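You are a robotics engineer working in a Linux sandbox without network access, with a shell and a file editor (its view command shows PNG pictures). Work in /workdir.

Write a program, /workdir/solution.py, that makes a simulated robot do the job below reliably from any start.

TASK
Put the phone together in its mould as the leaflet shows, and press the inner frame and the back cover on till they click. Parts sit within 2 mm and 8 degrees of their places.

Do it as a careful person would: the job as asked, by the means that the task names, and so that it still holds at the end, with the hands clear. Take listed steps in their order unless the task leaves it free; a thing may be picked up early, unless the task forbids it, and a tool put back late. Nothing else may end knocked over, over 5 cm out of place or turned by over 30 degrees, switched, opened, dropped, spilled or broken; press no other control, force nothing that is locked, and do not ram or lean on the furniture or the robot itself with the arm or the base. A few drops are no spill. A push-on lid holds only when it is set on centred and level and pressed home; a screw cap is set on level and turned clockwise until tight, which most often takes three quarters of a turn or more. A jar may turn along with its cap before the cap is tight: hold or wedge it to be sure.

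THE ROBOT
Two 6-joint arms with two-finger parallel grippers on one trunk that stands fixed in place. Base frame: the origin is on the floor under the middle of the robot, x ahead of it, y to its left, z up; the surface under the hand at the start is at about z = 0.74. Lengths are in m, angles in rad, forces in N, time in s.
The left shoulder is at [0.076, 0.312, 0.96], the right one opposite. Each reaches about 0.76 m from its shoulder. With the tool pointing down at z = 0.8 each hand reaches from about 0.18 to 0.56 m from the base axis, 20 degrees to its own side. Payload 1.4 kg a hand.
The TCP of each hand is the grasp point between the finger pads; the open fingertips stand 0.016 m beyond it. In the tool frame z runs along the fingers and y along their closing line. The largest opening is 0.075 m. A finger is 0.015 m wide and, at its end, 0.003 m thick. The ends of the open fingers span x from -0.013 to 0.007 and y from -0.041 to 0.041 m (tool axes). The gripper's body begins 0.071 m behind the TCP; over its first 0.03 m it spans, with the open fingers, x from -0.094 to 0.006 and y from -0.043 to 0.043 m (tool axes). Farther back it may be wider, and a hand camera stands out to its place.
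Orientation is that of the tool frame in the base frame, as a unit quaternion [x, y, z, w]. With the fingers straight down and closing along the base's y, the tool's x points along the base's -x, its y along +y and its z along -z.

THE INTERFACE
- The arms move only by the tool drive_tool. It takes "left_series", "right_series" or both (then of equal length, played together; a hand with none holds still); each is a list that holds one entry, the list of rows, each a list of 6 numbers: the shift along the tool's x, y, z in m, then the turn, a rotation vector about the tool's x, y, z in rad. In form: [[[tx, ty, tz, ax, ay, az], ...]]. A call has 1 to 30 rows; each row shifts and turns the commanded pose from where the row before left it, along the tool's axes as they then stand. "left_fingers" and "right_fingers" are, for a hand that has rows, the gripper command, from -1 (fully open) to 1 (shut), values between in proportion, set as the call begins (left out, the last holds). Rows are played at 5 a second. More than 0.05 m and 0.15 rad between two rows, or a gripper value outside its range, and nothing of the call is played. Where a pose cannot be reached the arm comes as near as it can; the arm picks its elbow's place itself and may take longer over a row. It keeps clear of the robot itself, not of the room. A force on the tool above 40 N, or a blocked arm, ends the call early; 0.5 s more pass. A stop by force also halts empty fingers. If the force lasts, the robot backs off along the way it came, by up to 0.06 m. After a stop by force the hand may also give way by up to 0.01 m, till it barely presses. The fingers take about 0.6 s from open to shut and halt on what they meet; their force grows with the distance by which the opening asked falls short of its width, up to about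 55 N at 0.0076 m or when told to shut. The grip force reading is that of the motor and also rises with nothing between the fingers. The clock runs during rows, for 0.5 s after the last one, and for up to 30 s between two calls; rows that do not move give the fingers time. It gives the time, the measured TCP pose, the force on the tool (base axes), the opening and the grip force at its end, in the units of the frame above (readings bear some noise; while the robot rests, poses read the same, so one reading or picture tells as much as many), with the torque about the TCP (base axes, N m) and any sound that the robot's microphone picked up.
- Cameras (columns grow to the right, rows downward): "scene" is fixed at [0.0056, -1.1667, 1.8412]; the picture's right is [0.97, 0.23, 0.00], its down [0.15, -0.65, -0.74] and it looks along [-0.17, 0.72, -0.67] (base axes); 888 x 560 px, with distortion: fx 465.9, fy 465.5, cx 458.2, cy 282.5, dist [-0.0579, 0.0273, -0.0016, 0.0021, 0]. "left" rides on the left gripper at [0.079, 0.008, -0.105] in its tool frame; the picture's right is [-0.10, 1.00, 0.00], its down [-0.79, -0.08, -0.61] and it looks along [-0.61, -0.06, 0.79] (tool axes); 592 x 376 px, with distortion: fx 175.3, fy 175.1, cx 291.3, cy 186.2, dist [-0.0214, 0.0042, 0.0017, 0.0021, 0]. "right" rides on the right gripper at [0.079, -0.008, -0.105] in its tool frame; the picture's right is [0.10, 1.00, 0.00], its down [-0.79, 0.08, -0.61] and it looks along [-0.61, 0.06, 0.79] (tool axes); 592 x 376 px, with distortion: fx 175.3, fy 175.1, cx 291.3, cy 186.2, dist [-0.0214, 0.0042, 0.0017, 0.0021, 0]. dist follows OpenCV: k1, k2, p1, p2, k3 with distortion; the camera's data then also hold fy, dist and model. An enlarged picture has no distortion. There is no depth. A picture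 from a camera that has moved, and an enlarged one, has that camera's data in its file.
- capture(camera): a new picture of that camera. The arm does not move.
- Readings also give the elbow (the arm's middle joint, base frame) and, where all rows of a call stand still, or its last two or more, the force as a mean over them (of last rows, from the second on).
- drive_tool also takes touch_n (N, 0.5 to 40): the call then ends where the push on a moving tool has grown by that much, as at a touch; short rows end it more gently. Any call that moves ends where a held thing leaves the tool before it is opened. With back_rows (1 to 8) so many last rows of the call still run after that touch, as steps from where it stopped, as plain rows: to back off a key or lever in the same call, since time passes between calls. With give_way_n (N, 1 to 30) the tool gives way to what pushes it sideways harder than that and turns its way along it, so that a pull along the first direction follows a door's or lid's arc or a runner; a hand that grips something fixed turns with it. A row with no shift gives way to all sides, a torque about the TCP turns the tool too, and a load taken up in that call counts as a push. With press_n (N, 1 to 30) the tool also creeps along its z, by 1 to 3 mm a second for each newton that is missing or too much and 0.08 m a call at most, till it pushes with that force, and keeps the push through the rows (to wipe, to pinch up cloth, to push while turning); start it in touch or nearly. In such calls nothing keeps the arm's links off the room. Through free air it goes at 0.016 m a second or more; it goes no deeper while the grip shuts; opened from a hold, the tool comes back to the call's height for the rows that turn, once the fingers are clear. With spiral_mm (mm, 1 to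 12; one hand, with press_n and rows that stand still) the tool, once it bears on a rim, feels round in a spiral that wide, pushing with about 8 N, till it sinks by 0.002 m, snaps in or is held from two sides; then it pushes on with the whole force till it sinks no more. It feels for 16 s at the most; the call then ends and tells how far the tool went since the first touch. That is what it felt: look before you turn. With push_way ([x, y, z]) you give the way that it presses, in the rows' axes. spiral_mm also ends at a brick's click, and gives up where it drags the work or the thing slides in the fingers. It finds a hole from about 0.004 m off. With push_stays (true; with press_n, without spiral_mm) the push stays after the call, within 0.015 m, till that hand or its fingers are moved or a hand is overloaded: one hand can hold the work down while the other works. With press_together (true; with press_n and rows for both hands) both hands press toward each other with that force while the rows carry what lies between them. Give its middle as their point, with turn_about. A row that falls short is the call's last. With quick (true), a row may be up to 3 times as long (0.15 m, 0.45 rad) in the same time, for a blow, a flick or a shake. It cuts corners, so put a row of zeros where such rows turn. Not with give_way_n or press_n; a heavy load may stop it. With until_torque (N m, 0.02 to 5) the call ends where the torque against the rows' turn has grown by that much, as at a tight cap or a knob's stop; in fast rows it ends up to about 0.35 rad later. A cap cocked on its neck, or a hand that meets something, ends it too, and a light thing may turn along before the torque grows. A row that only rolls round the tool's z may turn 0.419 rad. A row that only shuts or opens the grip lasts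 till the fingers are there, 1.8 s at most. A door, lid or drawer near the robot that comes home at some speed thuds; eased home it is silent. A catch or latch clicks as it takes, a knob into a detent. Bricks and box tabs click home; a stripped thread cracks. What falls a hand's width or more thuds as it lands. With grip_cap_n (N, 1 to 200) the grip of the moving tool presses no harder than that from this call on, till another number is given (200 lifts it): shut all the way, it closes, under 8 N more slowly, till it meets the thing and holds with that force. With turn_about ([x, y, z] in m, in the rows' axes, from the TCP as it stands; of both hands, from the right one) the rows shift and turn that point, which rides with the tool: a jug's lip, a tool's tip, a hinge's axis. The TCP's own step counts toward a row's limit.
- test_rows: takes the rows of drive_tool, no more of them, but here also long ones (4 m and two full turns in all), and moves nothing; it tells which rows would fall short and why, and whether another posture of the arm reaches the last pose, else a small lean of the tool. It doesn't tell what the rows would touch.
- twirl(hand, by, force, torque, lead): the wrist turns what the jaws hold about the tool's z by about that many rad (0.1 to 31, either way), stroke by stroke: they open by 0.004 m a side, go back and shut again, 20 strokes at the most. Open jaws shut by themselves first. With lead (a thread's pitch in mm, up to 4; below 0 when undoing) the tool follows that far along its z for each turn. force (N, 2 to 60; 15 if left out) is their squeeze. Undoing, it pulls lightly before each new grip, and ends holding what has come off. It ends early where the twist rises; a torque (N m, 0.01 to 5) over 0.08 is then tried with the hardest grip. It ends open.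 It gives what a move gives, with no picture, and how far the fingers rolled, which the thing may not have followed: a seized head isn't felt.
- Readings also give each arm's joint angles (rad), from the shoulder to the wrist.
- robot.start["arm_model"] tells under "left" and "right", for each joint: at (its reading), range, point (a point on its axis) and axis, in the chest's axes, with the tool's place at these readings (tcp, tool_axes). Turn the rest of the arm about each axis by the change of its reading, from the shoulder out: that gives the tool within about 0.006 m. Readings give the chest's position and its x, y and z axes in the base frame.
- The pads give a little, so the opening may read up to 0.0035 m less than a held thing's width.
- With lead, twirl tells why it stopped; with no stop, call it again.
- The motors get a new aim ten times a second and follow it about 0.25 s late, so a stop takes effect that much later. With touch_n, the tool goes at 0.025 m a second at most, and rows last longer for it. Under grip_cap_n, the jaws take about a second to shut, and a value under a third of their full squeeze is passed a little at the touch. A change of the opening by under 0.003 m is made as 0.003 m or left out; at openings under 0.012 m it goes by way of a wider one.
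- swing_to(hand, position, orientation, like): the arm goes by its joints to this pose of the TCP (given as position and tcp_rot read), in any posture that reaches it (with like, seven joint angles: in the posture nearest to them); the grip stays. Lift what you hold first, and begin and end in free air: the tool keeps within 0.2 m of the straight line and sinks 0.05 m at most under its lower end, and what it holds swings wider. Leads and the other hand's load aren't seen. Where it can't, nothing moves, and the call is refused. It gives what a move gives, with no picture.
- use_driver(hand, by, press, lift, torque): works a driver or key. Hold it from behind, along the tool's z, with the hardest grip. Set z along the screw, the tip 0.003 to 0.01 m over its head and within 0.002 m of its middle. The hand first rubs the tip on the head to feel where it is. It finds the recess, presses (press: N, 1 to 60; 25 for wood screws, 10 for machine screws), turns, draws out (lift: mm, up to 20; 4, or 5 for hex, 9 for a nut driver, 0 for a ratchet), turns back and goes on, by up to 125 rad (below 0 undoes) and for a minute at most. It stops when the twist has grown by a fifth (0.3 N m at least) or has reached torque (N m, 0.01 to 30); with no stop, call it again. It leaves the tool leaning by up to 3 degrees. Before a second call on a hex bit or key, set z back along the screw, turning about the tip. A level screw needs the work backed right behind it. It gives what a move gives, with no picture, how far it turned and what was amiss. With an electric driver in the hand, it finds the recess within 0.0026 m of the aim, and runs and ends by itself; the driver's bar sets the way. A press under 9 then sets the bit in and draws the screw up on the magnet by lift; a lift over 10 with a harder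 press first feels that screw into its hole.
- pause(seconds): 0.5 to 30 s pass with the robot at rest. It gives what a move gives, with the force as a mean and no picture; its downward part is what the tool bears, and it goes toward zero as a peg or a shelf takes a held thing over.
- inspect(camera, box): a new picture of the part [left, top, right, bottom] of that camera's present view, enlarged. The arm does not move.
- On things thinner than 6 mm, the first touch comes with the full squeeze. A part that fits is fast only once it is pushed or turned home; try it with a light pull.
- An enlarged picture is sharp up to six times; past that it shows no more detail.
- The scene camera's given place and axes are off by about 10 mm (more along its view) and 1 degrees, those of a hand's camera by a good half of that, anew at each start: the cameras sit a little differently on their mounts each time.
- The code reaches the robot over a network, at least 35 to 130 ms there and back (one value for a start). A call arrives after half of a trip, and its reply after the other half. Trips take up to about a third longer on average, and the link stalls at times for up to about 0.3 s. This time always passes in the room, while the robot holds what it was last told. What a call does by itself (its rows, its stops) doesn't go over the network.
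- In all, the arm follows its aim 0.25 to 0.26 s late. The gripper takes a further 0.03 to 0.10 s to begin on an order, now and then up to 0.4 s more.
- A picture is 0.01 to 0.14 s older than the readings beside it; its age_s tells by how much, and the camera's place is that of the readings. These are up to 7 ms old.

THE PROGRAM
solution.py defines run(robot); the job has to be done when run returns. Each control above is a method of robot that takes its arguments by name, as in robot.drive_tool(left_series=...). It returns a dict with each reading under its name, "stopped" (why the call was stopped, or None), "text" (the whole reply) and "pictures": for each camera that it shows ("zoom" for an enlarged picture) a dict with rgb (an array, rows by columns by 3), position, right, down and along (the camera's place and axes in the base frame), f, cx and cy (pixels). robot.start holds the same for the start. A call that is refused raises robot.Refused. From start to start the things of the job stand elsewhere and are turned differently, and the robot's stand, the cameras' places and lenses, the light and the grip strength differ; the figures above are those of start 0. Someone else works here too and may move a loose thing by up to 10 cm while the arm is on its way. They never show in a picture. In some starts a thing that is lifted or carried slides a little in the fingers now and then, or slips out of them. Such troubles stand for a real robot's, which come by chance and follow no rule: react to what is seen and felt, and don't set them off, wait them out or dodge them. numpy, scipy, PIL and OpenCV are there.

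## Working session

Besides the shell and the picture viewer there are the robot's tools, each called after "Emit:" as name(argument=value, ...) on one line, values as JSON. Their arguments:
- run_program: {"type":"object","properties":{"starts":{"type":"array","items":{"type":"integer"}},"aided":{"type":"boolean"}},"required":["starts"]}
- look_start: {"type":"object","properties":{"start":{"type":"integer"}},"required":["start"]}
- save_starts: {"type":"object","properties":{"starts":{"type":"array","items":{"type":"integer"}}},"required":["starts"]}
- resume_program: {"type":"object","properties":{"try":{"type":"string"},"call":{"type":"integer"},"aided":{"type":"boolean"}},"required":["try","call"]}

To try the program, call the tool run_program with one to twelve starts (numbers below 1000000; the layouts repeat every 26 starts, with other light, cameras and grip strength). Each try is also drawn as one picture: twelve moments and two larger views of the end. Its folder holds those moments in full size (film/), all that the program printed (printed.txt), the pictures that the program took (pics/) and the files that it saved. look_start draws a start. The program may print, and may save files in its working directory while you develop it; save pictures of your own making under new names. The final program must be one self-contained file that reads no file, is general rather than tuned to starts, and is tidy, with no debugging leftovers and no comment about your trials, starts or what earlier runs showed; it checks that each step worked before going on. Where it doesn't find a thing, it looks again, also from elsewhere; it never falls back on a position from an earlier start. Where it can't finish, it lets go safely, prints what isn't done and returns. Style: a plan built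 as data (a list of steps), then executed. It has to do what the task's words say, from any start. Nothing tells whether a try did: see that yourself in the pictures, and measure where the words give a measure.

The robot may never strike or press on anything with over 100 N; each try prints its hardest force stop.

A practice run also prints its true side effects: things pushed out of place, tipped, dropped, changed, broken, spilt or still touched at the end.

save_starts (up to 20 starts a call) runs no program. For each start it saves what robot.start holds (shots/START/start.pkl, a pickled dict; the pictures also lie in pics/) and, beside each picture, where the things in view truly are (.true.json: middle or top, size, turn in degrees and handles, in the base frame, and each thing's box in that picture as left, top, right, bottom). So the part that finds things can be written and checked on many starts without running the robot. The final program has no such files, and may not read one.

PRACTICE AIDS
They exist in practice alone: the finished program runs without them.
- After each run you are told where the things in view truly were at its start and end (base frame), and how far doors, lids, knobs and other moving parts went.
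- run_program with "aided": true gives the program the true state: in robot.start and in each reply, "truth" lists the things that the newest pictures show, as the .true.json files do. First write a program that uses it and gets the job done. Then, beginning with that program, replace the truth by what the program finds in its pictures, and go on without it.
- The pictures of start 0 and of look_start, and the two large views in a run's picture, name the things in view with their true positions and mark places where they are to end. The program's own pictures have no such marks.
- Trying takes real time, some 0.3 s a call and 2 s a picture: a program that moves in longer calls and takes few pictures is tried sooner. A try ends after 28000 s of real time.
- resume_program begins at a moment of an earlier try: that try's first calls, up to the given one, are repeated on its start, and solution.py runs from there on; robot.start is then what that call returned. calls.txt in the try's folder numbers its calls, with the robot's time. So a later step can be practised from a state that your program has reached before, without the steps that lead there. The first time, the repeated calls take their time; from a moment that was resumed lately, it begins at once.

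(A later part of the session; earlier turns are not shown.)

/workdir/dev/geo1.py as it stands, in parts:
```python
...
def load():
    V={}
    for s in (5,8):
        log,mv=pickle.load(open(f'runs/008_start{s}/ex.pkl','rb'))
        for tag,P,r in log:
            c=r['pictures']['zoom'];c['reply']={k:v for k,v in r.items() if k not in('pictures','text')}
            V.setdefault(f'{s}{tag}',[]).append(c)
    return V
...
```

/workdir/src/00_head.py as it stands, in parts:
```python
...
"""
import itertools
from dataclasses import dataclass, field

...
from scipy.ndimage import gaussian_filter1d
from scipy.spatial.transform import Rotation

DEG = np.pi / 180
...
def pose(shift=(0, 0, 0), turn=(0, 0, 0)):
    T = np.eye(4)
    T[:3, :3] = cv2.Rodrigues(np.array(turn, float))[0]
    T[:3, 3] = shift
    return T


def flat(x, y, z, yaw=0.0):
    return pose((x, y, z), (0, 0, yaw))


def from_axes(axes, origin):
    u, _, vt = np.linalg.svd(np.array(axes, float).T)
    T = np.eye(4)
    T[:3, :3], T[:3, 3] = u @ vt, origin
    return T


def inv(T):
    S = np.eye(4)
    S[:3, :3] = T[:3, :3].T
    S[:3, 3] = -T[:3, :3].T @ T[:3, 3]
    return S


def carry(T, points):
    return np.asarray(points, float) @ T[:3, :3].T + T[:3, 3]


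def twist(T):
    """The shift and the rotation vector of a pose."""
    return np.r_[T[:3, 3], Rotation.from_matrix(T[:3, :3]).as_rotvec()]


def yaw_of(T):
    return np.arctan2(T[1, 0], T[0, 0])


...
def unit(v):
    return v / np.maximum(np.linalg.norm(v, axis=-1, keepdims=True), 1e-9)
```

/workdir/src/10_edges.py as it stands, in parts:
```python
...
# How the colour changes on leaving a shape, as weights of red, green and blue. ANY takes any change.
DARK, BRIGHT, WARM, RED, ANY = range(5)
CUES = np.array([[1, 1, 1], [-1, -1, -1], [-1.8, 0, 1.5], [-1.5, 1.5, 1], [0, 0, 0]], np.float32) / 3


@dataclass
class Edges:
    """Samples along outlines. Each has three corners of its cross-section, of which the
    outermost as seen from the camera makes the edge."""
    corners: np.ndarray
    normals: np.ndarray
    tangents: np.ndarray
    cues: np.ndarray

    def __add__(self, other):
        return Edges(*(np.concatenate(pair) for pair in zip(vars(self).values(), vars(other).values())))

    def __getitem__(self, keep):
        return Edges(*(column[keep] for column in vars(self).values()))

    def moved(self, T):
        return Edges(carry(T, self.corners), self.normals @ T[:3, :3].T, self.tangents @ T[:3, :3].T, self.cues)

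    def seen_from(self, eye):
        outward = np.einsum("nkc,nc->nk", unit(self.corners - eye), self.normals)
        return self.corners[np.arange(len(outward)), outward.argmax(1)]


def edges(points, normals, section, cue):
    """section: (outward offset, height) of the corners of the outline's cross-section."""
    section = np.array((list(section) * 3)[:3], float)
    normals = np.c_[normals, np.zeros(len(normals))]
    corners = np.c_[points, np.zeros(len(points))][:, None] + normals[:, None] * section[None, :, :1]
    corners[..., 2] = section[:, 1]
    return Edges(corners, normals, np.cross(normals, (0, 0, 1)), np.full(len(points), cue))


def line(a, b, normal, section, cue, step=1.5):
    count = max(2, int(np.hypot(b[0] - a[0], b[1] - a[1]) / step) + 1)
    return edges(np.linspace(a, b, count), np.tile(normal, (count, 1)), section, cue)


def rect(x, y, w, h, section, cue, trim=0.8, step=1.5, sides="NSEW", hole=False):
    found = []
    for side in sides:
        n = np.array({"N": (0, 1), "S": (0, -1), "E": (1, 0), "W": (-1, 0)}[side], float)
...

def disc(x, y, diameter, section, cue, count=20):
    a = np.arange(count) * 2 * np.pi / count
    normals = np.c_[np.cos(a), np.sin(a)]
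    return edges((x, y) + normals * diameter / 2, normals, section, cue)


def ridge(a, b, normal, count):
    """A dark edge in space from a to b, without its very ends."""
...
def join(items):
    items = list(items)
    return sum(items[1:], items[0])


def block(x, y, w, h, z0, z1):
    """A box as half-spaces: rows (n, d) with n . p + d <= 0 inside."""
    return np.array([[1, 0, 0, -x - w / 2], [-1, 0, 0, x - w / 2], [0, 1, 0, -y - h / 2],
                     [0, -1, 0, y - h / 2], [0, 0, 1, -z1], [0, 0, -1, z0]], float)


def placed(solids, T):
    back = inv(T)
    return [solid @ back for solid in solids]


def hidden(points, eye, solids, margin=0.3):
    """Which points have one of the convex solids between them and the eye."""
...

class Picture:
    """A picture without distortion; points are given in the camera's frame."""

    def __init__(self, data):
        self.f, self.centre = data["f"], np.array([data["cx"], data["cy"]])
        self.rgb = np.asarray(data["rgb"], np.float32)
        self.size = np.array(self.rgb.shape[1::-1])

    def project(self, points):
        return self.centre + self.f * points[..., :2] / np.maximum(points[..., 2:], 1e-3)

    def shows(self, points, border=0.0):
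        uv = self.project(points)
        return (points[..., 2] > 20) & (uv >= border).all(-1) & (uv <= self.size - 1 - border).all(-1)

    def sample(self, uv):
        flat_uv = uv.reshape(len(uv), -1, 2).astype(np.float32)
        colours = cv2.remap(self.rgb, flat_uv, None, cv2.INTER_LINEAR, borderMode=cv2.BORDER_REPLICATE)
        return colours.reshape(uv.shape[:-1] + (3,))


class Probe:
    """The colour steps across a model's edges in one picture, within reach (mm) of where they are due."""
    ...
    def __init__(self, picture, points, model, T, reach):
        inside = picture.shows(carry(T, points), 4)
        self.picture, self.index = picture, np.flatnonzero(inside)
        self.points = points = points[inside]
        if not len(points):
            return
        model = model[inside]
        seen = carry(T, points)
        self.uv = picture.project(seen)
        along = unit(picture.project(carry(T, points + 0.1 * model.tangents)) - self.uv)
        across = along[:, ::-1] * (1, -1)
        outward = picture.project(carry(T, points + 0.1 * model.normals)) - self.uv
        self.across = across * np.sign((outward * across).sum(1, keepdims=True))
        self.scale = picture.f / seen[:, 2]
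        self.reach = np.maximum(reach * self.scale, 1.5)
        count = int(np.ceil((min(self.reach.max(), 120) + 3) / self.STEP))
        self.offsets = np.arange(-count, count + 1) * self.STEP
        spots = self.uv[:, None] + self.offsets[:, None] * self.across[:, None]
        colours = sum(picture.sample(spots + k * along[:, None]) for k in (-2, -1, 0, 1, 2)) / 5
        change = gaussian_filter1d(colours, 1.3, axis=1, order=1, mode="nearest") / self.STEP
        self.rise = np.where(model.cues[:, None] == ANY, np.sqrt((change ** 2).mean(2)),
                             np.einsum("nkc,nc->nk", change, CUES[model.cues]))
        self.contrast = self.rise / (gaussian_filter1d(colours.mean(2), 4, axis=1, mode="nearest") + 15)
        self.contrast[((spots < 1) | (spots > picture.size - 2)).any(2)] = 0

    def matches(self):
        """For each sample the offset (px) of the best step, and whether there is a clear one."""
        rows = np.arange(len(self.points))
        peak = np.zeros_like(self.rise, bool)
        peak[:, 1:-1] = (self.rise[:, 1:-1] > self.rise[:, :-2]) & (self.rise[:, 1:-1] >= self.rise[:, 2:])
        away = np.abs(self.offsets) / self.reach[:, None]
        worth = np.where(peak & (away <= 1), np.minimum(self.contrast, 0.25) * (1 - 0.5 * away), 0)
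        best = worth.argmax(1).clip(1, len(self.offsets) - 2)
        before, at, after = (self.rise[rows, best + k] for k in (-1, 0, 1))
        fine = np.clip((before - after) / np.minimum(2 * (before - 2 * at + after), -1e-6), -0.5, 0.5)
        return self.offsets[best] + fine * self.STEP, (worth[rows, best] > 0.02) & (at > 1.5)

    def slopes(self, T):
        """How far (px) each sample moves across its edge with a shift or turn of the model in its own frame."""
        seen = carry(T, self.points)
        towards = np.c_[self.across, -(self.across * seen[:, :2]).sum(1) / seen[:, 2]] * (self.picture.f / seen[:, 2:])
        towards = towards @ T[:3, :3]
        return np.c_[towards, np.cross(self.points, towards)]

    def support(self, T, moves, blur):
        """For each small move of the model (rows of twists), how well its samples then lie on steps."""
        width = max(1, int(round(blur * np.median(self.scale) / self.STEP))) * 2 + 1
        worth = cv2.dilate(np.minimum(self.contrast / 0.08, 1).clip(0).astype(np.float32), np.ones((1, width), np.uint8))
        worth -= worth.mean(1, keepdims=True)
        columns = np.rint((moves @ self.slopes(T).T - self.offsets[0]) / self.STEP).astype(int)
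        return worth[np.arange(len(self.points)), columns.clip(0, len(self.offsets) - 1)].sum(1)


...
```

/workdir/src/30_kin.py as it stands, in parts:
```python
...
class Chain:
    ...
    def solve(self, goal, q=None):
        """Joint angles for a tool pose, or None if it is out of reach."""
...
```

View /workdir/pics/a.png

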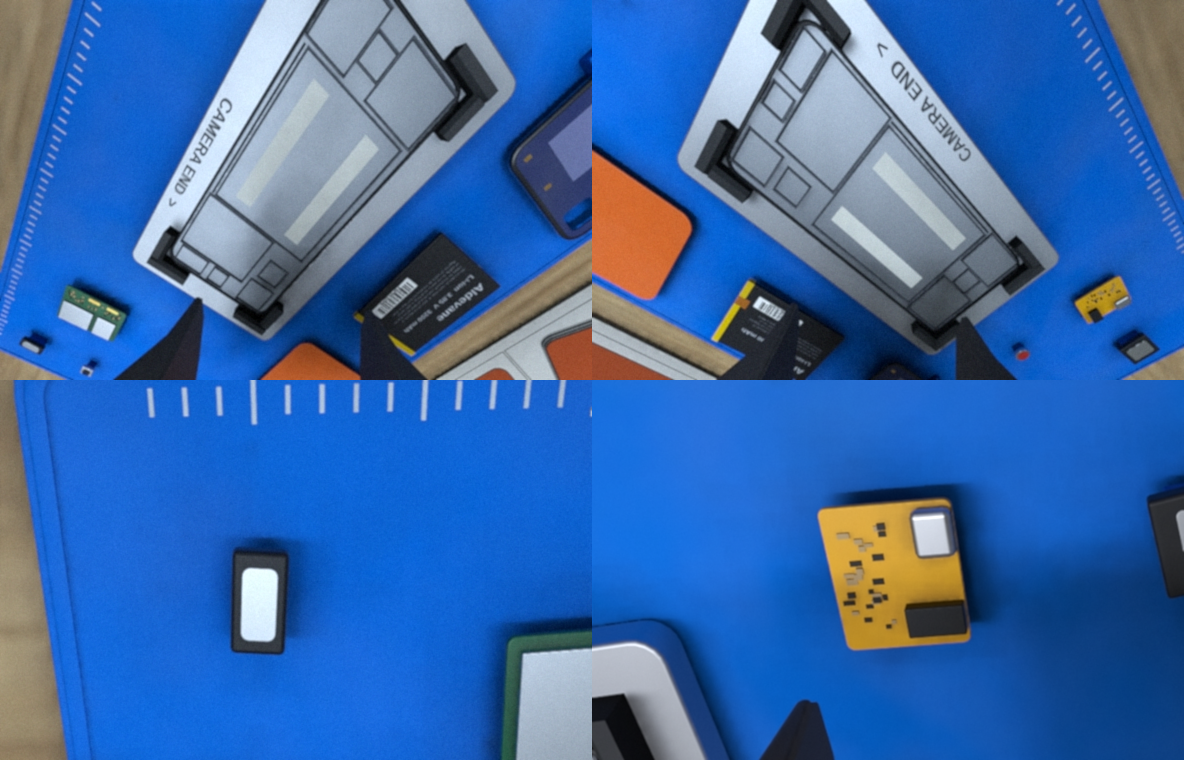

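```bash
cd /workdir && cp -r src dev/src_ctx2 && python3 - <<'E'
import re
s=open('src/00_head.py').read()
s=s.replace("from scipy.spatial.transform import Rotation","from scipy.spatial import ConvexHull\nfrom scipy.spatial.transform import Rotation")
s+='''
def about(T, point, turn):
    """The pose T, turned by a rotation vector about a point."""
    return pose(point) @ pose(turn=turn) @ pose(-np.asarray(point, float)) @ T

'''
open('src/00_head.py','w').write(s)
s=open('src/10_edges.py').read()
s=s.replace('''DARK, BRIGHT, WARM, RED, ANY = range(5)
CUES = np.array([[1, 1, 1], [-1, -1, -1], [-1.8, 0, 1.5], [-1.5, 1.5, 1], [0, 0, 0]], np.float32) / 3''','''DARK, BRIGHT, WARM, RED, GREEN, ANY = range(6)
CUES = np.array([[1, 1, 1], [-1, -1, -1], [-1.8, 0, 1.5], [-1.5, 1.5, 1], [1, -2, 1.5], [0, 0, 0]], np.float32) / 3''')
i=s.index('@dataclass\nclass Fit')
s=s[:i]+'''@dataclass
class Fit:
    """A pose, the share and the count of edge samples that bear it out, and its covariance."""
    T: np.ndarray
    share: float = 0.0
    count: int = 0
    doubt: np.ndarray = None


def covariance(doubt):
    return np.diag(np.square(doubt)) if np.ndim(doubt) == 1 else doubt


@dataclass
class Sight:
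    """Pictures from one place. T takes the frame in which models are posed to the camera's frame;
    solids, in the camera's frame, may hide them."""
    pictures: list
    T: np.ndarray
    solids: list

    def probes(self, model, T, reach):
        T = self.T @ T
        points = model.seen_from(inv(T)[:3, 3])
        free = ~hidden(carry(T, points), np.zeros(3), self.solids)
        made = []
        for picture in sorted(self.pictures, key=lambda p: -p.f):
            inside = free & picture.shows(carry(T, points), 4)
            if inside.any():
                made.append(Probe(picture, points[inside], model[inside], T, reach))
                free &= ~inside
        return made

    def search(self, model, T, reach, turn=0.0, cell=0.5):
        """Shifts the model in its own plane, and turns it, to where most of its edges are met."""
        steps = np.arange(-reach, reach + cell / 2, cell)
        turns = np.linspace(-turn, turn, 2 * int(turn * model.radius / cell / 2) + 1) * (turn * model.radius > 2 * cell)
        moves = np.array([(x, y, 0, 0, 0, a) for x in steps for y in steps for a in turns])
        found = self.probes(model.thinned(200), T, 1.5 * reach + turn * model.radius)
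        if not found:
            return T
        best = moves[sum(p.support(moves, 0.7 * cell) for p in found).argmax()]
        return T @ pose(best[:3], best[3:])

    def fit(self, model, T, doubt, reaches=(1.2, 0.7, 0.4), prior=None):
        """Refines the pose T of a model. doubt: how far it may lie from the prior pose (T if none is given),
        along and about the model's axes."""
        prior, doubt = T if prior is None else prior, covariance(doubt)
        stiffness = np.linalg.inv(doubt)
        for reach in reaches:
            found = self.probes(model, T, reach)
            if not found:
                return Fit(prior, doubt=doubt)
            offsets, clear = (np.concatenate(x) for x in zip(*(p.matches() for p in found)))
            slopes = np.concatenate([p.slopes for p in found])
            scale = np.concatenate([p.scale for p in found])
            noise = np.hypot(0.3, 0.1 * scale)
            strayed, move = twist(inv(prior) @ T), np.zeros(6)
            for width in (reach, reach / 2, reach / 3, reach / 4, reach / 4):
                miss = (offsets - slopes @ move) / np.maximum(width * scale, 0.5)
                weights = clear / (1 + miss ** 2) ** 2 / noise ** 2 / 4
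                normal = slopes.T @ (slopes * weights[:, None]) + stiffness
                move = np.linalg.solve(normal, slopes.T @ (weights * offsets) - stiffness @ strayed)
            T = T @ pose(move[:3], move[3:])
        met = clear & (np.abs(offsets - slopes @ move) < np.maximum(0.2 * scale, 0.7))
        return Fit(T, met.mean(), int(met.sum()), np.linalg.inv(normal))

    def top_view(self, middle, half, z, scale):
        """A square of the plane at height z as seen from above, and where in it something is seen."""
        steps = np.arange(-half, half + 1) / scale
        x, y = np.meshgrid(middle[0] + steps, middle[1] + steps)
        points = carry(self.T, np.dstack([x, y, np.full_like(x, z)]))
        view, seen = np.zeros(x.shape + (3,), np.float32), np.zeros(x.shape, bool)
        for picture in sorted(self.pictures, key=lambda p: p.f):
            inside = picture.shows(points, 1)
            if inside.any():
                blur = max(0.4 * picture.f / np.median(points[inside, 2]) / scale, 0.3)
                view[inside] = picture.sample(picture.project(points), blur)[inside]
                seen |= inside
        coarse = points[::4, ::4]
        blocked = hidden(coarse.reshape(-1, 3), np.zeros(3), self.solids, 1.5).reshape(coarse.shape[:2])
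        seen &= ~np.kron(blocked, np.ones((4, 4), bool))[:len(x), :len(x)]
        return view, cv2.erode(seen.astype(np.uint8), np.ones((5, 5), np.uint8))

    def locate(self, model, middle, reach, z, yaws, scale):
        """The level pose at height z, within reach of middle, in which most of a model's edges are met, and
        their share. scale (px/mm) sets how nearly they have to be met."""
        model, eye = model.thinned(90), inv(self.T)[:3, 3]
        level = z + model.corners[..., 2].mean()
        inner, margin = int(reach * scale), int((model.radius + 6) * scale) + 1
        view, seen = self.top_view(middle, inner + margin, level, scale)
        if not seen.any():
            return Fit(flat(*middle, z))
        light = cv2.GaussianBlur(view.mean(2), (0, 0), 2.5) + 15
        slope = [cv2.Sobel(view, -1, *d) * (seen / light / 8)[..., None] for d in ((1, 0), (0, 1))]

        @functools.lru_cache(None)
        def response(cue, way):
            c, s = np.cos(way * np.pi / 12), np.sin(way * np.pi / 12)
            across, along = c * slope[0] + s * slope[1], c * slope[1] - s * slope[0]
            if cue == ANY:
                step = np.sqrt((across ** 2).mean(2)) - np.sqrt((along ** 2).mean(2))
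            else:
                step = across @ CUES[cue] - np.abs(along @ CUES[cue])
            met = cv2.dilate((step / (step.clip(0) + 0.04)).clip(0).astype(np.float32), np.ones((2, 2), np.uint8))
            return met - 0.5 * cv2.blur(met, (13, 13))

        best, size = Fit(flat(*middle, z)), 2 * inner + 1
        for yaw in yaws:
            posed = model.moved(flat(*middle, z, yaw))
            rays = posed.seen_from(eye) - eye
            spots = (eye + rays * (level - eye[2]) / rays[:, 2:])[:, :2] - middle
            spots = np.rint(spots * scale + margin + 0.5).astype(int).clip(0, 2 * margin)
            ways = np.rint(np.arctan2(posed.normals[:, 1], posed.normals[:, 0]) * 12 / np.pi).astype(int) % 24
            score = np.zeros((size, size), np.float32)
            for (u, v), cue, way in zip(spots, posed.cues, ways):
                score += response(cue, way)[v:v + size, u:u + size]
            _, top, _, spot = cv2.minMaxLoc(score / len(ways))
            if top > best.share:
                best = Fit(flat(*(middle + (np.array(spot) - inner) / scale), z, yaw), top)
        return best

'''
s=s.replace('''    def moved(self, T):''','''    @property
    def radius(self):
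        return np.linalg.norm(self.corners[:, 0, :2], axis=1).max()

    def thinned(self, count):
        return self[np.unique(np.linspace(0, len(self.cues) - 1, count).astype(int))]

    def moved(self, T):''')
s=s.replace('''    def sample(self, uv):
        flat_uv = uv.reshape(len(uv), -1, 2).astype(np.float32)
        colours = cv2.remap(self.rgb, flat_uv''','''    def sample(self, uv, blur=0.0):
        rgb = cv2.GaussianBlur(self.rgb, (0, 0), blur) if blur else self.rgb
        flat_uv = uv.reshape(len(uv), -1, 2).astype(np.float32)
        colours = cv2.remap(rgb, flat_uv''')
s=s.replace('''        inside = picture.shows(carry(T, points), 4)
        self.picture, self.index = picture, np.flatnonzero(inside)
        self.points = points = points[inside]
        if not len(points):
            return
        model = model[inside]
        seen = carry(T, points)
        self.uv = picture.project(seen)
        along = unit(picture.project(carry(T, points + 0.1 * model.tangents)) - self.uv)
        across = along[:, ::-1] * (1, -1)
        outward = picture.project(carry(T, points + 0.1 * model.normals)) - self.uv
        self.across = across * np.sign((outward * across).sum(1, keepdims=True))
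        self.scale = picture.f / seen[:, 2]
''','''        seen = carry(T, points)
        uv = picture.project(seen)
        along = unit(picture.project(carry(T, points + 0.1 * model.tangents)) - uv)
        across = along[:, ::-1] * (1, -1)
        outward = picture.project(carry(T, points + 0.1 * model.normals)) - uv
        across *= np.sign((outward * across).sum(1, keepdims=True))
        self.scale = picture.f / seen[:, 2]
        towards = (np.c_[across, -(across * seen[:, :2]).sum(1) / seen[:, 2]] * self.scale[:, None]) @ T[:3, :3]
        # How far (px) each sample moves across its edge with a shift or turn of the model in its own frame.
        self.slopes = np.c_[towards, np.cross(points, towards)]
''')
s=s.replace("spots = self.uv[:, None] + self.offsets[:, None] * self.across[:, None]","spots = uv[:, None] + self.offsets[:, None] * across[:, None]")
s=s.replace("np.arange(len(self.points))","np.arange(len(self.scale))")
i=s.index('    def slopes(self, T):');j=s.index('    def support(')
s=s[:i]+s[j:]
s=s.replace("def support(self, T, moves, blur)","def support(self, moves, blur)").replace("self.slopes(T).T","self.slopes.T")
s=s.replace('''def placed(solids, T):''','''def hull(points):
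    return np.unique(ConvexHull(points).equations.round(6), axis=0)


def placed(solids, T):''')
s=s.replace('''def disc(''','''def patch(x0, x1, y0, y1, section, cue, trim=0.8, step=1.2, sides="NSEW"):
    return rect((x0 + x1) / 2, (y0 + y1) / 2, x1 - x0, y1 - y0, section, cue, trim, step, sides)


def disc(''')
open('src/10_edges.py','w').write(s)
s=open('src/00_head.py').read()
s=s.replace("import itertools","import functools\nimport itertools").replace("from dataclasses import dataclass, field","from dataclasses import dataclass")
open('src/00_head.py','w').write(s)
E
cat > src/20_models.py <<'E'

# ---------------------------------------------------------------- the phone

TABLE, MAT, PEDESTAL, FLOOR, RIB_TOP, RIM_TOP, GUIDE_TOP = -13.0, -10.0, -3.0, 2.0, 3.8, 4.5, 10.0
PLAY = 0.3
CORNERS = list(itertools.product((-1, 1), repeat=2))


@dataclass(eq=False)
class Part:
    """A part's frame has its origin in the middle of its underside."""
    name: str
    size: tuple
    place: tuple
    marks: Edges        # edges on its top, which show against any ground
    outline: Edges
    symmetry: int = 1   # how many of its turns look alike; 0 for all
    ribs: str = ""      # the sides on which its pocket's rib stands free
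    low: float = 2.0    # the height at which the fingertips take it

    @property
    def edges(self):
        return self.marks + self.outline

    @property
    def seat(self):
        return flat(*self.place)

    @property
    def solid(self):
        return block(0, 0, *self.size[:2], 0, self.size[2])


def logic_board():
    shields = [patch(-2.95, 13, *span, [(0, 3.1)], ANY) for span in ((4.6, 16.5), (-17.5, 1.4))]
    plugs = [patch(-13.5, -11.87, *span, [(0, 2.1)], WARM, 0.5, sides="NSE") for span in ((7.4, 14.6), (-4.7, 2.6))]
    return Part("logic board", (30, 39, 3.5), (45, -11, FLOOR), join(shields + plugs),
                rect(0, 0, 30, 39, [(0, 0), (0, 1)], GREEN, 2), ribs="NE")


def charging_board():
    marks = (patch(-11.9, -0.9, 5.1, 10.9, [(0, 0.9), (0, 4)], DARK, step=0.7, sides="NSE")
             + patch(-12, -5.2, -12.1, -4.4, [(0, 1.7), (0, 3.2)], ANY, 1.5, 0.7, "NSE"))
    return Part("charging board", (24, 28, 4), (-59, 16.5, FLOOR), marks,
                rect(0, 0, 24, 28, [(0, 0), (0, 0.9)], WARM, 2, 1), ribs="S")


def camera(name, width, height, can, lens, x, y, ribs):
    return Part(name, (width, width, height), (x, y, FLOOR), disc(0, 0, lens, [(0, can), (0, height)], DARK, 32),
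                rect(0, 0, width, width, [(0, can)], ANY, step=width / 14), 4, ribs)


def sounder(name, size, plate, x, y):
    return Part(name, (*size, 4), (x, y, FLOOR), rect(0, 0, *plate, [(0, 4)], BRIGHT, 1.3, sum(plate) / 35),
                rect(0, 0, *size, [(0, 0.4), (0, 3.6)], DARK, 1.2, sum(size) / 30), 2, "N")


def motor():
    return Part("motor", (10, 10, 4), (-59, -4.7, FLOOR), disc(0, 0, 7.54, [(0, 4.1)], RED, 32),
                disc(0, 0, 10, [(0, 3.6)], ANY, 32), 0, "EW")


def battery():
    marks = patch(-5.37, 25, -22.5, -13.44, [(0, 3.95)], BRIGHT) + rect(33, 9, 4, 36, [(0, 4)], WARM, 0, 1, "W")
    outline = (rect(-2, 0, 66, 55.6, [(0, 0.3), (0, 3.7)], DARK, 2, 2, "NSW")
               + rect(33, 0, 4, 56, [(0, 0), (0, 4)], WARM, 2, 2, "E"))
    return Part("battery", (70, 56, 4), (-8, 0, FLOOR), marks, outline)


def inner_frame():
    contacts = [rect(x, y, 3.25, 2.3, [(0, 4)], WARM, 0.5, 1) for x in (-68, -50, 67.5) for y in (-5.8, -25.8)]
    outline = (rect(0, 0, 150, 68, [(0, 0.5), (0, 3.3)], DARK, 9, 3)
               + rect(-8.27, 0, 71.8, 64.9, [(0, 3), (0, 3.8)], DARK, 7, 3, "EW", True))
    return Part("inner frame", (150, 68, 4), (0, 0, RIM_TOP),
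                join(contacts) + patch(34.6, 58.7, -24.8, 1.2, [(0, 4)], BRIGHT), outline)


def back_cover():
    marks = (patch(34.67, 72.4, 9.68, 30.4, [(0, 1.5), (0, 3.4)], ANY, 4.5)
             + disc(45, 21, 9, [(0, 3.6)], BRIGHT) + disc(63.5, 21, 12.15, [(0, 3.6)], BRIGHT))
    return Part("back cover", (150, 68, 1.5), (0, 0, RIM_TOP + 4), marks,
                rect(0, 0, 150, 68, [(0, 0), (0, 1.5)], WARM, 9, 2.5))


INNER_PARTS = [
    logic_board(), charging_board(),
    camera("large camera", 15, 5.5, 4.27, 11.9, 63.5, 21, "SW"),
    camera("small camera", 11, 5, 3.62, 8.4, 45, 21, "NSEW"),
    sounder("earpiece", (8.5, 15), (5.43, 10.74), 67.5, -21),
    camera("selfie camera", 8, 4, 3.1, 5.55, 67.5, -3.5, "NS"),
    motor(), sounder("loudspeaker", (24, 19), (15.1, 13.5), -59, -21.5), battery(),
]
FRAME, COVER = inner_frame(), back_cover()
GUIDES = [box for a, b in CORNERS for box in ((69 * a, 37.3 * b, 24.6, 6, 0, GUIDE_TOP),
                                              (78.3 * a, 28.8 * b, 6, 23, 0, GUIDE_TOP))]


def guide_edges():
    wall, found = [(0, 0), (0, GUIDE_TOP)], []
    for a, b in CORNERS:
        found += [line((58 * a, 40.3 * b), (79 * a, 40.3 * b), (0, b), wall, DARK, 2),
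                  line((81.3 * a, 18.5 * b), (81.3 * a, 38 * b), (a, 0), wall, DARK, 2),
                  line((56.7 * a, 37.3 * b), (56.7 * a, 39.5 * b), (-a, 0), wall, DARK, 1),
                  line((78.3 * a, 17.4 * b), (80.5 * a, 17.4 * b), (0, -b), wall, DARK, 1)]
    return join(found)


def chassis_edges():
    found = [rect(-8, 16 * side, 60, 9, [(0, FLOOR + 0.05)], BRIGHT, step=2) for side in (-1, 1)]
    found.append(rect(0, 0, 150, 68, [(0, 0), (0, RIM_TOP - 0.8), (-0.7, RIM_TOP - 0.1)], DARK, trim=20, step=2.5))
    for part in INNER_PARTS:
        box = (*part.place[:2], part.size[0] + 2 * PLAY, part.size[1] + 2 * PLAY)
        step = 1.2 + part.size[0] / 40
        found.append(rect(*box, [(0, FLOOR), (0, FLOOR + 1.3), (-0.6, RIB_TOP)], DARK, 1.2, step, hole=True))
        if part.ribs:
            found.append(rect(*box, [(1, FLOOR), (1, RIB_TOP)], DARK, 0.5, step, part.ribs))
    return join(found)


PLATE = rect(0, 0, 184, 102, [(-0.87, -0.2), (-0.1, -0.97)], WARM, trim=8, step=2.5)
MOULD, CHASSIS = PLATE + guide_edges(), chassis_edges()


# ---------------------------------------------------------------- the hand, in the tool's frame

TIP, FRONT, WIDEST = 16.0, 5.05, 75.0
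DOWN = pose(turn=(0, np.pi, 0))
# Cross-sections of a finger: z, the x of its back, its thickness.
FINGER = np.array([(TIP, -6.52, 2.69), (-11.7, -29.7, 7.53), (-30, -45, 14.95), (-71, -80, 32)])


def finger_corners(opening, side, section):
    z, back, thickness = FINGER[section]
    pad = opening / 2 + 0.13
    return np.array([(x, side * y, z) for x in (FRONT, back) for y in (pad, pad + thickness)])


def finger_edges(opening):
    found = []
    for side in (-1, 1):
        tip, knee, root = (finger_corners(opening, side, k) for k in range(3))
        outward = np.array([0.0, side, 0])
        found += [ridge(tip[1], knee[1], outward, 20), ridge(knee[1], root[1], outward, 20),
                  ridge(tip[0], tip[1], np.array([0.5, 0, 1]), 6),
                  ridge(tip[0], tip[2], -outward, 10), ridge(tip[2], knee[2], -outward, 20)]
    return join(found)


def hand_solids(opening):
    fingers = [hull(np.r_[finger_corners(opening, side, k), finger_corners(opening, side, k + 1)])
               for side in (-1, 1) for k in range(3)]
    return fingers + [block(-44, 0, 100, 90, -200, -71)]


def camera_mount(side):
    s = 1 if side == "right" else -1
    return from_axes([[0.0967 * s, 0.9953, 0], [-0.7871, 0.0768 * s, -0.6121], [-0.6092, 0.0588 * s, 0.7908]],
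                     (79, -7.4 * s, -104.75))

E
cat > dev/common.py <<'E'
import glob,pickle,sys,time,os
os.chdir('/workdir')
import numpy as np
np.set_printoptions(precision=2,suppress=True,linewidth=220)
def source(upto=89): return ''.join(open(f).read() for f in sorted(glob.glob('/workdir/src/*.py')) if int(f.split('/')[-1][:2])<=upto)
exec(compile(source(),'src','exec'),globals())
def read_cam(c): return from_axes([c['right'],c['down'],c['along']],1000*np.array(c['position']))
def loadex(path,pre=''):
    V={}
    log,mv=pickle.load(open(path,'rb'))
    for tag,P,r in log:
        c=r['pictures']['zoom'];c['reply']={k:v for k,v in r.items() if k not in('pictures','text')}
        V.setdefault(pre+tag,[]).append(c)
    return V
def draw(p,model,T,solids=(),col=(255,0,0),im=None,k=2):
    if im is None: im=cv2.resize(p.rgb.astype(np.uint8),None,fx=k,fy=k,interpolation=cv2.INTER_CUBIC)
    P=carry(T,model.seen_from(inv(T)[:3,3]));P=P[~hidden(P,np.zeros(3),solids)&p.shows(P)]
    for u in p.project(P):
        cv2.circle(im,tuple(np.rint(((u+.5)*k-.5)*16).astype(int).tolist()),14,col,-1,cv2.LINE_AA,4)
    return im
def sheet(ims,out,cols=3):
    h=max(i.shape[0] for i in ims);w=max(i.shape[1] for i in ims);W=np.zeros((h*((len(ims)+cols-1)//cols),w*cols,3),np.uint8)
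    for k,i in enumerate(ims): W[k//cols*h:k//cols*h+i.shape[0],k%cols*w:k%cols*w+i.shape[1]]=np.nan_to_num(i).clip(0,255)
    cv2.imwrite(out,W[...,::-1])
D6=np.array([1,1,1,1/DEG,1/DEG,1/DEG])
E
cat > dev/l1.py <<'E'
from common import *
V={**loadex('runs/008_start5/ex.pkl','5'),**loadex('runs/008_start8/ex.pkl','8')}
P=pickle.load(open('dev/poses4.pkl','rb'))
for t in('5r1','8r3','8l15','5l14'):
    side='right' if t[1]=='r' else 'left'
    S=Sight([Picture(V[t][0])],P[t],placed(hand_solids(75),inv(camera_mount(side))))
    print(t)
    for part in INNER_PARTS+[FRAME,COVER]:
        t0=time.time();m=part.edges;scale=np.clip(30/m.radius,.5,2);res=[]
        period=2*np.pi/part.symmetry if part.symmetry else .01
        yaws=np.arange(0,period,1.5/scale/m.radius);reach=50/scale*1.2
        for x in np.arange(-240+reach,240+reach,2*reach):
            for y in np.arange(-115+reach,155+reach,2*reach):
                res.append(S.locate(m,np.array([x,y]),reach,PEDESTAL,yaws,scale))
        res.sort(key=lambda f:-f.share)
        print('  %-15s %.1fs'%(part.name,time.time()-t0),' | '.join('%.2f (%.0f,%.0f,%.0f)'%(f.share,*f.T[:2,3],yaw_of(f.T)/DEG) for f in res[:3]))
E
python3 dev/l1.py
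```

```text
5r1
  logic board     2.2s 0.53 (150,-55,3) | 0.31 (-19,95,3) | 0.28 (64,-14,0)
  charging board  3.2s 0.37 (150,-48,95) | 0.33 (150,-46,97) | 0.30 (26,-37,178)
  large camera    2.0s 0.38 (80,-24,0) | 0.37 (192,-77,77) | 0.36 (80,25,4)
  small camera    1.7s 0.40 (2,90,0) | 0.38 (-80,22,89) | 0.38 (194,-78,0)
  earpiece        1.3s 0.47 (-70,-4,0) | 0.46 (-57,-4,0) | 0.44 (68,38,90)
  selfie camera   1.4s 0.50 (204,-40,0) | 0.44 (60,-37,0) | 0.44 (60,-38,0)
  motor           1.3s 0.43 (204,-40,0) | 0.38 (62,-37,0) | 0.35 (62,38,0)
  loudspeaker     2.1s 0.41 (152,-44,180) | 0.39 (64,21,180) | 0.36 (0,92,94)
  battery         0.6s 0.40 (-2,107,-174) | 0.31 (155,-68,-91) | 0.30 (52,-9,95)
  inner frame     0.6s 0.40 (-14,1,178) | 0.36 (0,1,0) | 0.24 (-6,151,-88)
  back cover      0.6s 0.42 (90,-69,2) | 0.32 (-66,103,2) | 0.27 (-104,141,-86)
8r3
  logic board     2.0s 0.36 (-195,-49,-85) | 0.35 (19,119,-174) | 0.32 (57,15,95)
  charging board  3.2s 0.62 (-140,-55,-5) | 0.35 (24,93,0) | 0.33 (26,-37,-180)
  large camera    2.3s 0.42 (68,-4,0) | 0.41 (18,88,4) | 0.38 (64,22,0)
  small camera    1.9s 0.42 (20,92,0) | 0.40 (66,-2,0) | 0.40 (-182,-57,89)
  earpiece        1.5s 0.48 (80,26,175) | 0.48 (-72,-4,0) | 0.47 (-50,-4,0)
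  selfie camera   1.7s 0.52 (22,92,0) | 0.49 (-61,-37,8) | 0.47 (28,-46,0)
  motor           1.4s 0.55 (-138,4,0) | 0.44 (10,90,0) | 0.44 (-138,5,0)
  loudspeaker     2.3s 0.67 (-200,-55,6) | 0.67 (-200,-55,6) | 0.45 (64,22,180)
  battery         0.7s 0.53 (1,106,6) | 0.33 (-7,-2,-180) | 0.28 (-103,-23,92)
  inner frame     0.6s 0.39 (-14,1,178) | 0.35 (0,1,0) | 0.21 (42,139,-95)
  back cover      0.7s 0.38 (20,17,2) | 0.35 (-2,151,-88) | 0.35 (-16,17,0)
8l15
  logic board     1.7s 0.31 (19,103,-174) | 0.29 (-62,-17,0) | 0.29 (71,26,-88)
  charging board  3.1s 0.33 (24,95,6) | 0.26 (23,-38,178) | 0.25 (78,-15,89)
  large camera    1.9s 0.37 (0,93,90) | 0.37 (-0,93,4) | 0.36 (80,-26,77)
  small camera    1.6s 0.43 (-68,36,89) | 0.42 (-2,91,0) | 0.40 (6,92,89)
  earpiece        1.3s 0.46 (9,102,90) | 0.45 (-6,126,90) | 0.44 (-82,-25,5)
  selfie camera   1.4s 0.50 (-4,91,0) | 0.44 (60,37,0) | 0.44 (60,37,0)
  motor           1.3s 0.39 (-82,-22,0) | 0.38 (-3,90,0) | 0.37 (126,6,0)
  loudspeaker     1.9s 0.39 (18,90,6) | 0.37 (-1,90,3) | 0.37 (64,21,180)
  battery         0.7s 0.70 (-3,107,3) | 0.33 (52,-6,-91) | 0.28 (-71,14,-2)
  inner frame     0.6s 0.38 (-18,1,176) | 0.30 (8,-1,178) | 0.25 (-6,153,-90)
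  back cover      0.7s 0.33 (36,109,-180) | 0.33 (0,63,93) | 0.33 (-4,153,-88)
5l14
  logic board     2.2s 0.33 (63,-13,3) | 0.31 (-19,97,3) | 0.29 (-60,-14,6)
  charging board  4.2s 0.33 (25,-37,178) | 0.32 (-24,122,0) | 0.31 (78,39,92)
  large camera    2.6s 0.44 (68,-4,90) | 0.42 (4,87,90) | 0.42 (46,22,90)
  small camera    2.1s 0.43 (2,91,89) | 0.43 (80,-21,0) | 0.42 (46,22,0)
  earpiece        1.6s 0.49 (70,-32,96) | 0.49 (82,26,0) | 0.49 (-71,-4,0)
  selfie camera   1.8s 0.56 (2,91,0) | 0.56 (-0,90,0) | 0.50 (37,-46,0)
  motor           1.6s 0.61 (-139,5,0) | 0.61 (-139,4,0) | 0.44 (10,90,0)
  loudspeaker     2.4s 0.48 (64,22,0) | 0.42 (48,20,0) | 0.42 (8,92,94)
  battery         0.7s 0.45 (-0,107,3) | 0.34 (51,-0,89) | 0.33 (122,42,-180)
  inner frame     0.5s 0.43 (0,1,0) | 0.38 (0,1,0) | 0.20 (-4,151,-88)
  back cover      0.7s 0.39 (20,17,2) | 0.35 (-18,15,178) | 0.26 (38,147,-177)
```

```bash
cd /workdir && python3 - <<'E'
s=open('src/10_edges.py').read()
i=s.index('    def locate(')
s=s[:i]+'''    def locate(self, model, paint, middle, reach, z, yaws, scale):
        """The level pose at height z, within reach of middle, in which a model's edges and its paint (pairs of a
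        colour and points) are best met. scale (px/mm) sets how nearly they have to be met."""
        model, eye = model.thinned(70), inv(self.T)[:3, 3]
        level = z + model.corners[..., 2].mean()
        inner, margin = int(reach * scale), int((model.radius + 8) * scale) + 1
        view, seen = self.top_view(middle, inner + margin, level, scale)
        best, size = Fit(flat(*middle, z)), 2 * inner + 1
        if not seen[margin:-margin, margin:-margin].any():
            return best
        light = cv2.GaussianBlur(view.mean(2), (0, 0), 2.5) + 15
        slope = [cv2.Sobel(view, -1, *d) * (seen / light / 8)[..., None] for d in ((1, 0), (0, 1))]
        painted = [likeness(view, colour) * seen / len(points) / len(paint) for colour, points in paint]

        @functools.lru_cache(None)
        def steps(cue, way):
            c, s = np.cos(way * np.pi / 12), np.sin(way * np.pi / 12)
            across, along = c * slope[0] + s * slope[1], c * slope[1] - s * slope[0]
            if cue == ANY:
                step = np.sqrt((across ** 2).mean(2)) - np.sqrt((along ** 2).mean(2))
            else:
                step = across @ CUES[cue] - np.abs(along @ CUES[cue])
            met = cv2.dilate((step / (step.clip(0) + 0.04)).clip(0).astype(np.float32), np.ones((2, 2), np.uint8))
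            return (met - 0.5 * cv2.blur(met, (13, 13))) / len(model.cues)

        def window(layer, point):
            ray = point - eye
            spot = (eye + ray * (level - eye[2]) / ray[2])[:2] - middle
            u, v = np.rint(spot * scale + margin + 0.25).astype(int).clip(0, 2 * margin)
            return layer[v:v + size, u:u + size]

        for yaw in yaws:
            T = flat(*middle, z, yaw)
            posed = model.moved(T)
            ways = np.rint(np.arctan2(posed.normals[:, 1], posed.normals[:, 0]) * 12 / np.pi).astype(int) % 24
            score = sum(window(steps(cue, way), point) for point, cue, way in zip(posed.seen_from(eye), posed.cues, ways))
            score += sum(window(layer, point) for layer, (_, points) in zip(painted, paint) for point in carry(T, points))
            _, top, _, spot = cv2.minMaxLoc(score / 2)
            if top > best.share:
                best = Fit(flat(*(middle + (np.array(spot) - inner) / scale), z, yaw), top)
        return best

'''
s=s.replace('''class Picture:''','''def likeness(rgb, colour):
    """From 0 to 1, how well pixels go with a colour, allowing for shade and colour cast."""
    total, due = rgb.sum(-1) + 40, sum(colour) + 40
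    tint = ((rgb + 13) / total[..., None] - (np.array(colour) + 13) / due) / 0.13
    return np.exp(-0.5 * ((tint ** 2).sum(-1) + (np.log(total / due) / 0.7) ** 2)).astype(np.float32)


class Picture:''')
s=s.replace('''def block(''','''def area(x0, x1, y0, y1, z, count=4):
    return np.array([(x, y, z) for x in np.linspace(x0, x1, count) for y in np.linspace(y0, y1, count)])


def ring(w, h, z, count=5):
    points = area(-w / 2, w / 2, -h / 2, h / 2, z, count)
    return points[np.isclose(np.abs(points[:, :2]), (w / 2, h / 2)).any(1)]


def block(''')
open('src/10_edges.py','w').write(s)
s=open('src/20_models.py').read()
s=s.replace('''CORNERS =''','''BLUE, METAL, BLACK = (15, 75, 170), (150, 158, 172), (36, 38, 44)
CORNERS =''',1)
s=s.replace('''    outline: Edges
''','''    outline: Edges
    paint: list
''')
s=s.replace('''rect(0, 0, 30, 39, [(0, 0), (0, 1)], GREEN, 2), ribs="NE")''','''rect(0, 0, 30, 39, [(0, 0), (0, 1)], GREEN, 2),
                [((45, 95, 65), area(-13, -5, -18, 18, 1)), (METAL, area(-1, 11, -15, 14, 3))], ribs="NE")''')
s=s.replace('''WARM, 2, 1), ribs="S")''','''WARM, 2, 1),
                [((190, 140, 50), area(1, 10, -12, 12, 1)), (BLACK, area(-10, -2, 6.5, 9.5, 4, 2))], ribs="S")''')
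s=s.replace('''ANY, step=width / 14), 4, ribs)''','''ANY, step=width / 14),
                [(BLACK, ring(0.58 * lens, 0.58 * lens, height, 3)), (METAL, ring(0.78 * width, 0.78 * width, can, 2))],
                4, ribs)''')
s=s.replace('''sum(size) / 30), 2, "N")''','''sum(size) / 30),
                [(BLACK, ring(*np.add(size, plate) / 2, 4)), (METAL, ring(*np.multiply(plate, 0.6), 4, 3))], 2, "N")''')
s=s.replace('''ANY, 32), 0, "EW")''','''ANY, 32), [((145, 35, 35), area(-2, 2, -2, 2, 4))], 0, "EW")''')
s=s.replace('''marks, outline)


def inner''','''marks, outline,
                [(BLACK, area(-31, 27, -9, 24, 4)), ((190, 165, 50), area(33, 33, 0, 25, 4))])


def inner''')
s=s.replace('''[(0, 4)], BRIGHT), outline)''','''[(0, 4)], BRIGHT), outline,
                [((42, 48, 90), np.r_[area(-71, -48, 0, 28, 4), area(31, 70, 5, 9, 4)]),
                 ((105, 112, 150), area(38, 55, -21, -2, 4))])''')
s=s.replace('''WARM, 9, 2.5))''','''WARM, 9, 2.5),
                [((200, 105, 60), area(-68, 68, -28, 4, 1.5, 5)), (BLACK, area(53, 55, 12, 29, 3.4, 3))])''')
open('src/20_models.py','w').write(s)
s=open('dev/l1.py').read()
s=s.replace("S.locate(m,","S.locate(m,part.paint+[(BLUE,ring(part.size[0]+7,part.size[1]+7,0))],")
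open('dev/l1.py','w').write(s)
E
python3 dev/l1.py
```

```text
5r1
  logic board     3.9s 0.69 (150,-55,3) | 0.40 (-74,37,89) | 0.40 (134,-54,172)
  charging board  5.9s 0.41 (-23,122,3) | 0.39 (151,-48,95) | 0.38 (-22,90,-180)
  large camera    2.8s 0.47 (140,-66,0) | 0.44 (138,-44,90) | 0.44 (-22,120,85)
  small camera    2.1s 0.48 (-31,128,89) | 0.46 (-80,22,77) | 0.46 (-24,118,89)
  earpiece        2.3s 0.57 (204,-80,175) | 0.52 (-2,90,0) | 0.51 (6,116,90)
  selfie camera   1.9s 0.56 (204,-40,0) | 0.46 (-82,41,84) | 0.45 (84,-20,0)
  motor           1.5s 0.36 (191,-76,0) | 0.36 (204,-40,0) | 0.36 (78,74,0)
  loudspeaker     3.8s 0.50 (2,89,3) | 0.50 (152,-44,177) | 0.47 (-25,121,94)
  battery         1.9s 0.45 (-0,107,3) | 0.29 (141,-68,-88) | 0.29 (-55,29,178)
  inner frame     1.5s 0.45 (-44,63,-93) | 0.40 (0,21,-1) | 0.33 (-48,139,83)
  back cover      1.6s 0.42 (64,-21,89) | 0.38 (-4,63,87) | 0.36 (-40,147,-93)
8r3
  logic board     3.6s 0.41 (10,37,89) | 0.41 (-42,-36,-91) | 0.40 (-194,-49,-85)
  charging board  6.5s 0.75 (-140,-55,-5) | 0.48 (25,93,0) | 0.44 (25,91,-2)
  large camera    2.8s 0.52 (-199,-56,4) | 0.51 (-199,-55,0) | 0.45 (18,88,90)
  small camera    2.4s 0.45 (-4,-45,77) | 0.44 (-187,-58,12) | 0.44 (80,22,53)
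  earpiece        2.6s 0.52 (12,92,0) | 0.51 (-194,-55,5) | 0.51 (-194,-54,5)
  selfie camera   2.1s 0.51 (10,-46,0) | 0.50 (-6,-46,0) | 0.49 (-149,-63,84)
  motor           1.7s 0.58 (-139,4,0) | 0.56 (-139,5,0) | 0.38 (77,74,0)
  loudspeaker     4.2s 0.73 (-199,-55,6) | 0.73 (-199,-55,6) | 0.48 (20,88,97)
  battery         1.7s 0.63 (1,106,6) | 0.37 (-95,-42,-180) | 0.30 (-55,-26,0)
  inner frame     1.5s 0.39 (-44,23,-95) | 0.38 (0,3,2) | 0.31 (44,149,85)
  back cover      1.6s 0.42 (-20,17,-180) | 0.40 (30,105,176) | 0.37 (-12,147,-75)
8l15
  logic board     3.4s 0.41 (19,102,-174) | 0.40 (-45,37,92) | 0.38 (-44,-38,-91)
  charging board  4.8s 0.46 (24,95,6) | 0.38 (-25,90,-180) | 0.33 (78,-39,-91)
  large camera    2.7s 0.45 (1,-42,0) | 0.44 (-22,120,0) | 0.44 (-68,-36,85)
  small camera    2.1s 0.48 (-68,37,0) | 0.48 (-27,129,6) | 0.47 (-82,-22,6)
  earpiece        2.4s 0.51 (-6,126,90) | 0.49 (10,102,96) | 0.48 (-65,-5,175)
  selfie camera   1.8s 0.47 (4,-46,0) | 0.46 (-66,-40,0) | 0.46 (-26,131,8)
  motor           1.5s 0.39 (126,6,0) | 0.38 (126,5,0) | 0.34 (-38,-99,0)
  loudspeaker     5.1s 0.53 (-1,90,3) | 0.51 (0,90,3) | 0.47 (-55,-42,180)
  battery         2.4s 0.76 (-3,109,3) | 0.32 (56,-10,-2) | 0.22 (-73,-25,0)
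  inner frame     1.5s 0.39 (-18,1,174) | 0.38 (0,61,-84) | 0.35 (-6,153,-90)
  back cover      1.5s 0.41 (38,109,178) | 0.36 (-4,155,-88) | 0.36 (-36,109,-1)
5l14
  logic board     4.6s 0.42 (78,2,0) | 0.41 (-78,-0,-180) | 0.41 (-42,-36,-91)
  charging board  6.8s 0.41 (79,39,89) | 0.39 (-23,122,-180) | 0.38 (-78,-38,-85)
  large camera    4.4s 0.46 (11,87,0) | 0.44 (48,22,0) | 0.44 (80,-22,60)
  small camera    3.5s 0.47 (63,-36,36) | 0.46 (5,90,89) | 0.46 (-64,-36,24)
  earpiece        3.7s 0.53 (-3,125,90) | 0.53 (-3,125,96) | 0.52 (-58,-4,0)
  selfie camera   2.9s 0.53 (38,-46,0) | 0.53 (2,91,84) | 0.51 (0,91,84)
  motor           2.2s 0.76 (-140,5,0) | 0.76 (-139,5,0) | 0.38 (77,74,0)
  loudspeaker     6.0s 0.49 (64,22,180) | 0.47 (84,-8,91) | 0.47 (14,93,88)
  battery         2.2s 0.43 (1,107,0) | 0.33 (-66,-15,-88) | 0.32 (67,14,86)
  inner frame     2.1s 0.41 (-12,3,-180) | 0.40 (30,5,4) | 0.27 (18,143,-90)
  back cover      2.1s 0.45 (40,107,176) | 0.44 (-20,17,-180) | 0.36 (-4,151,-88)
```

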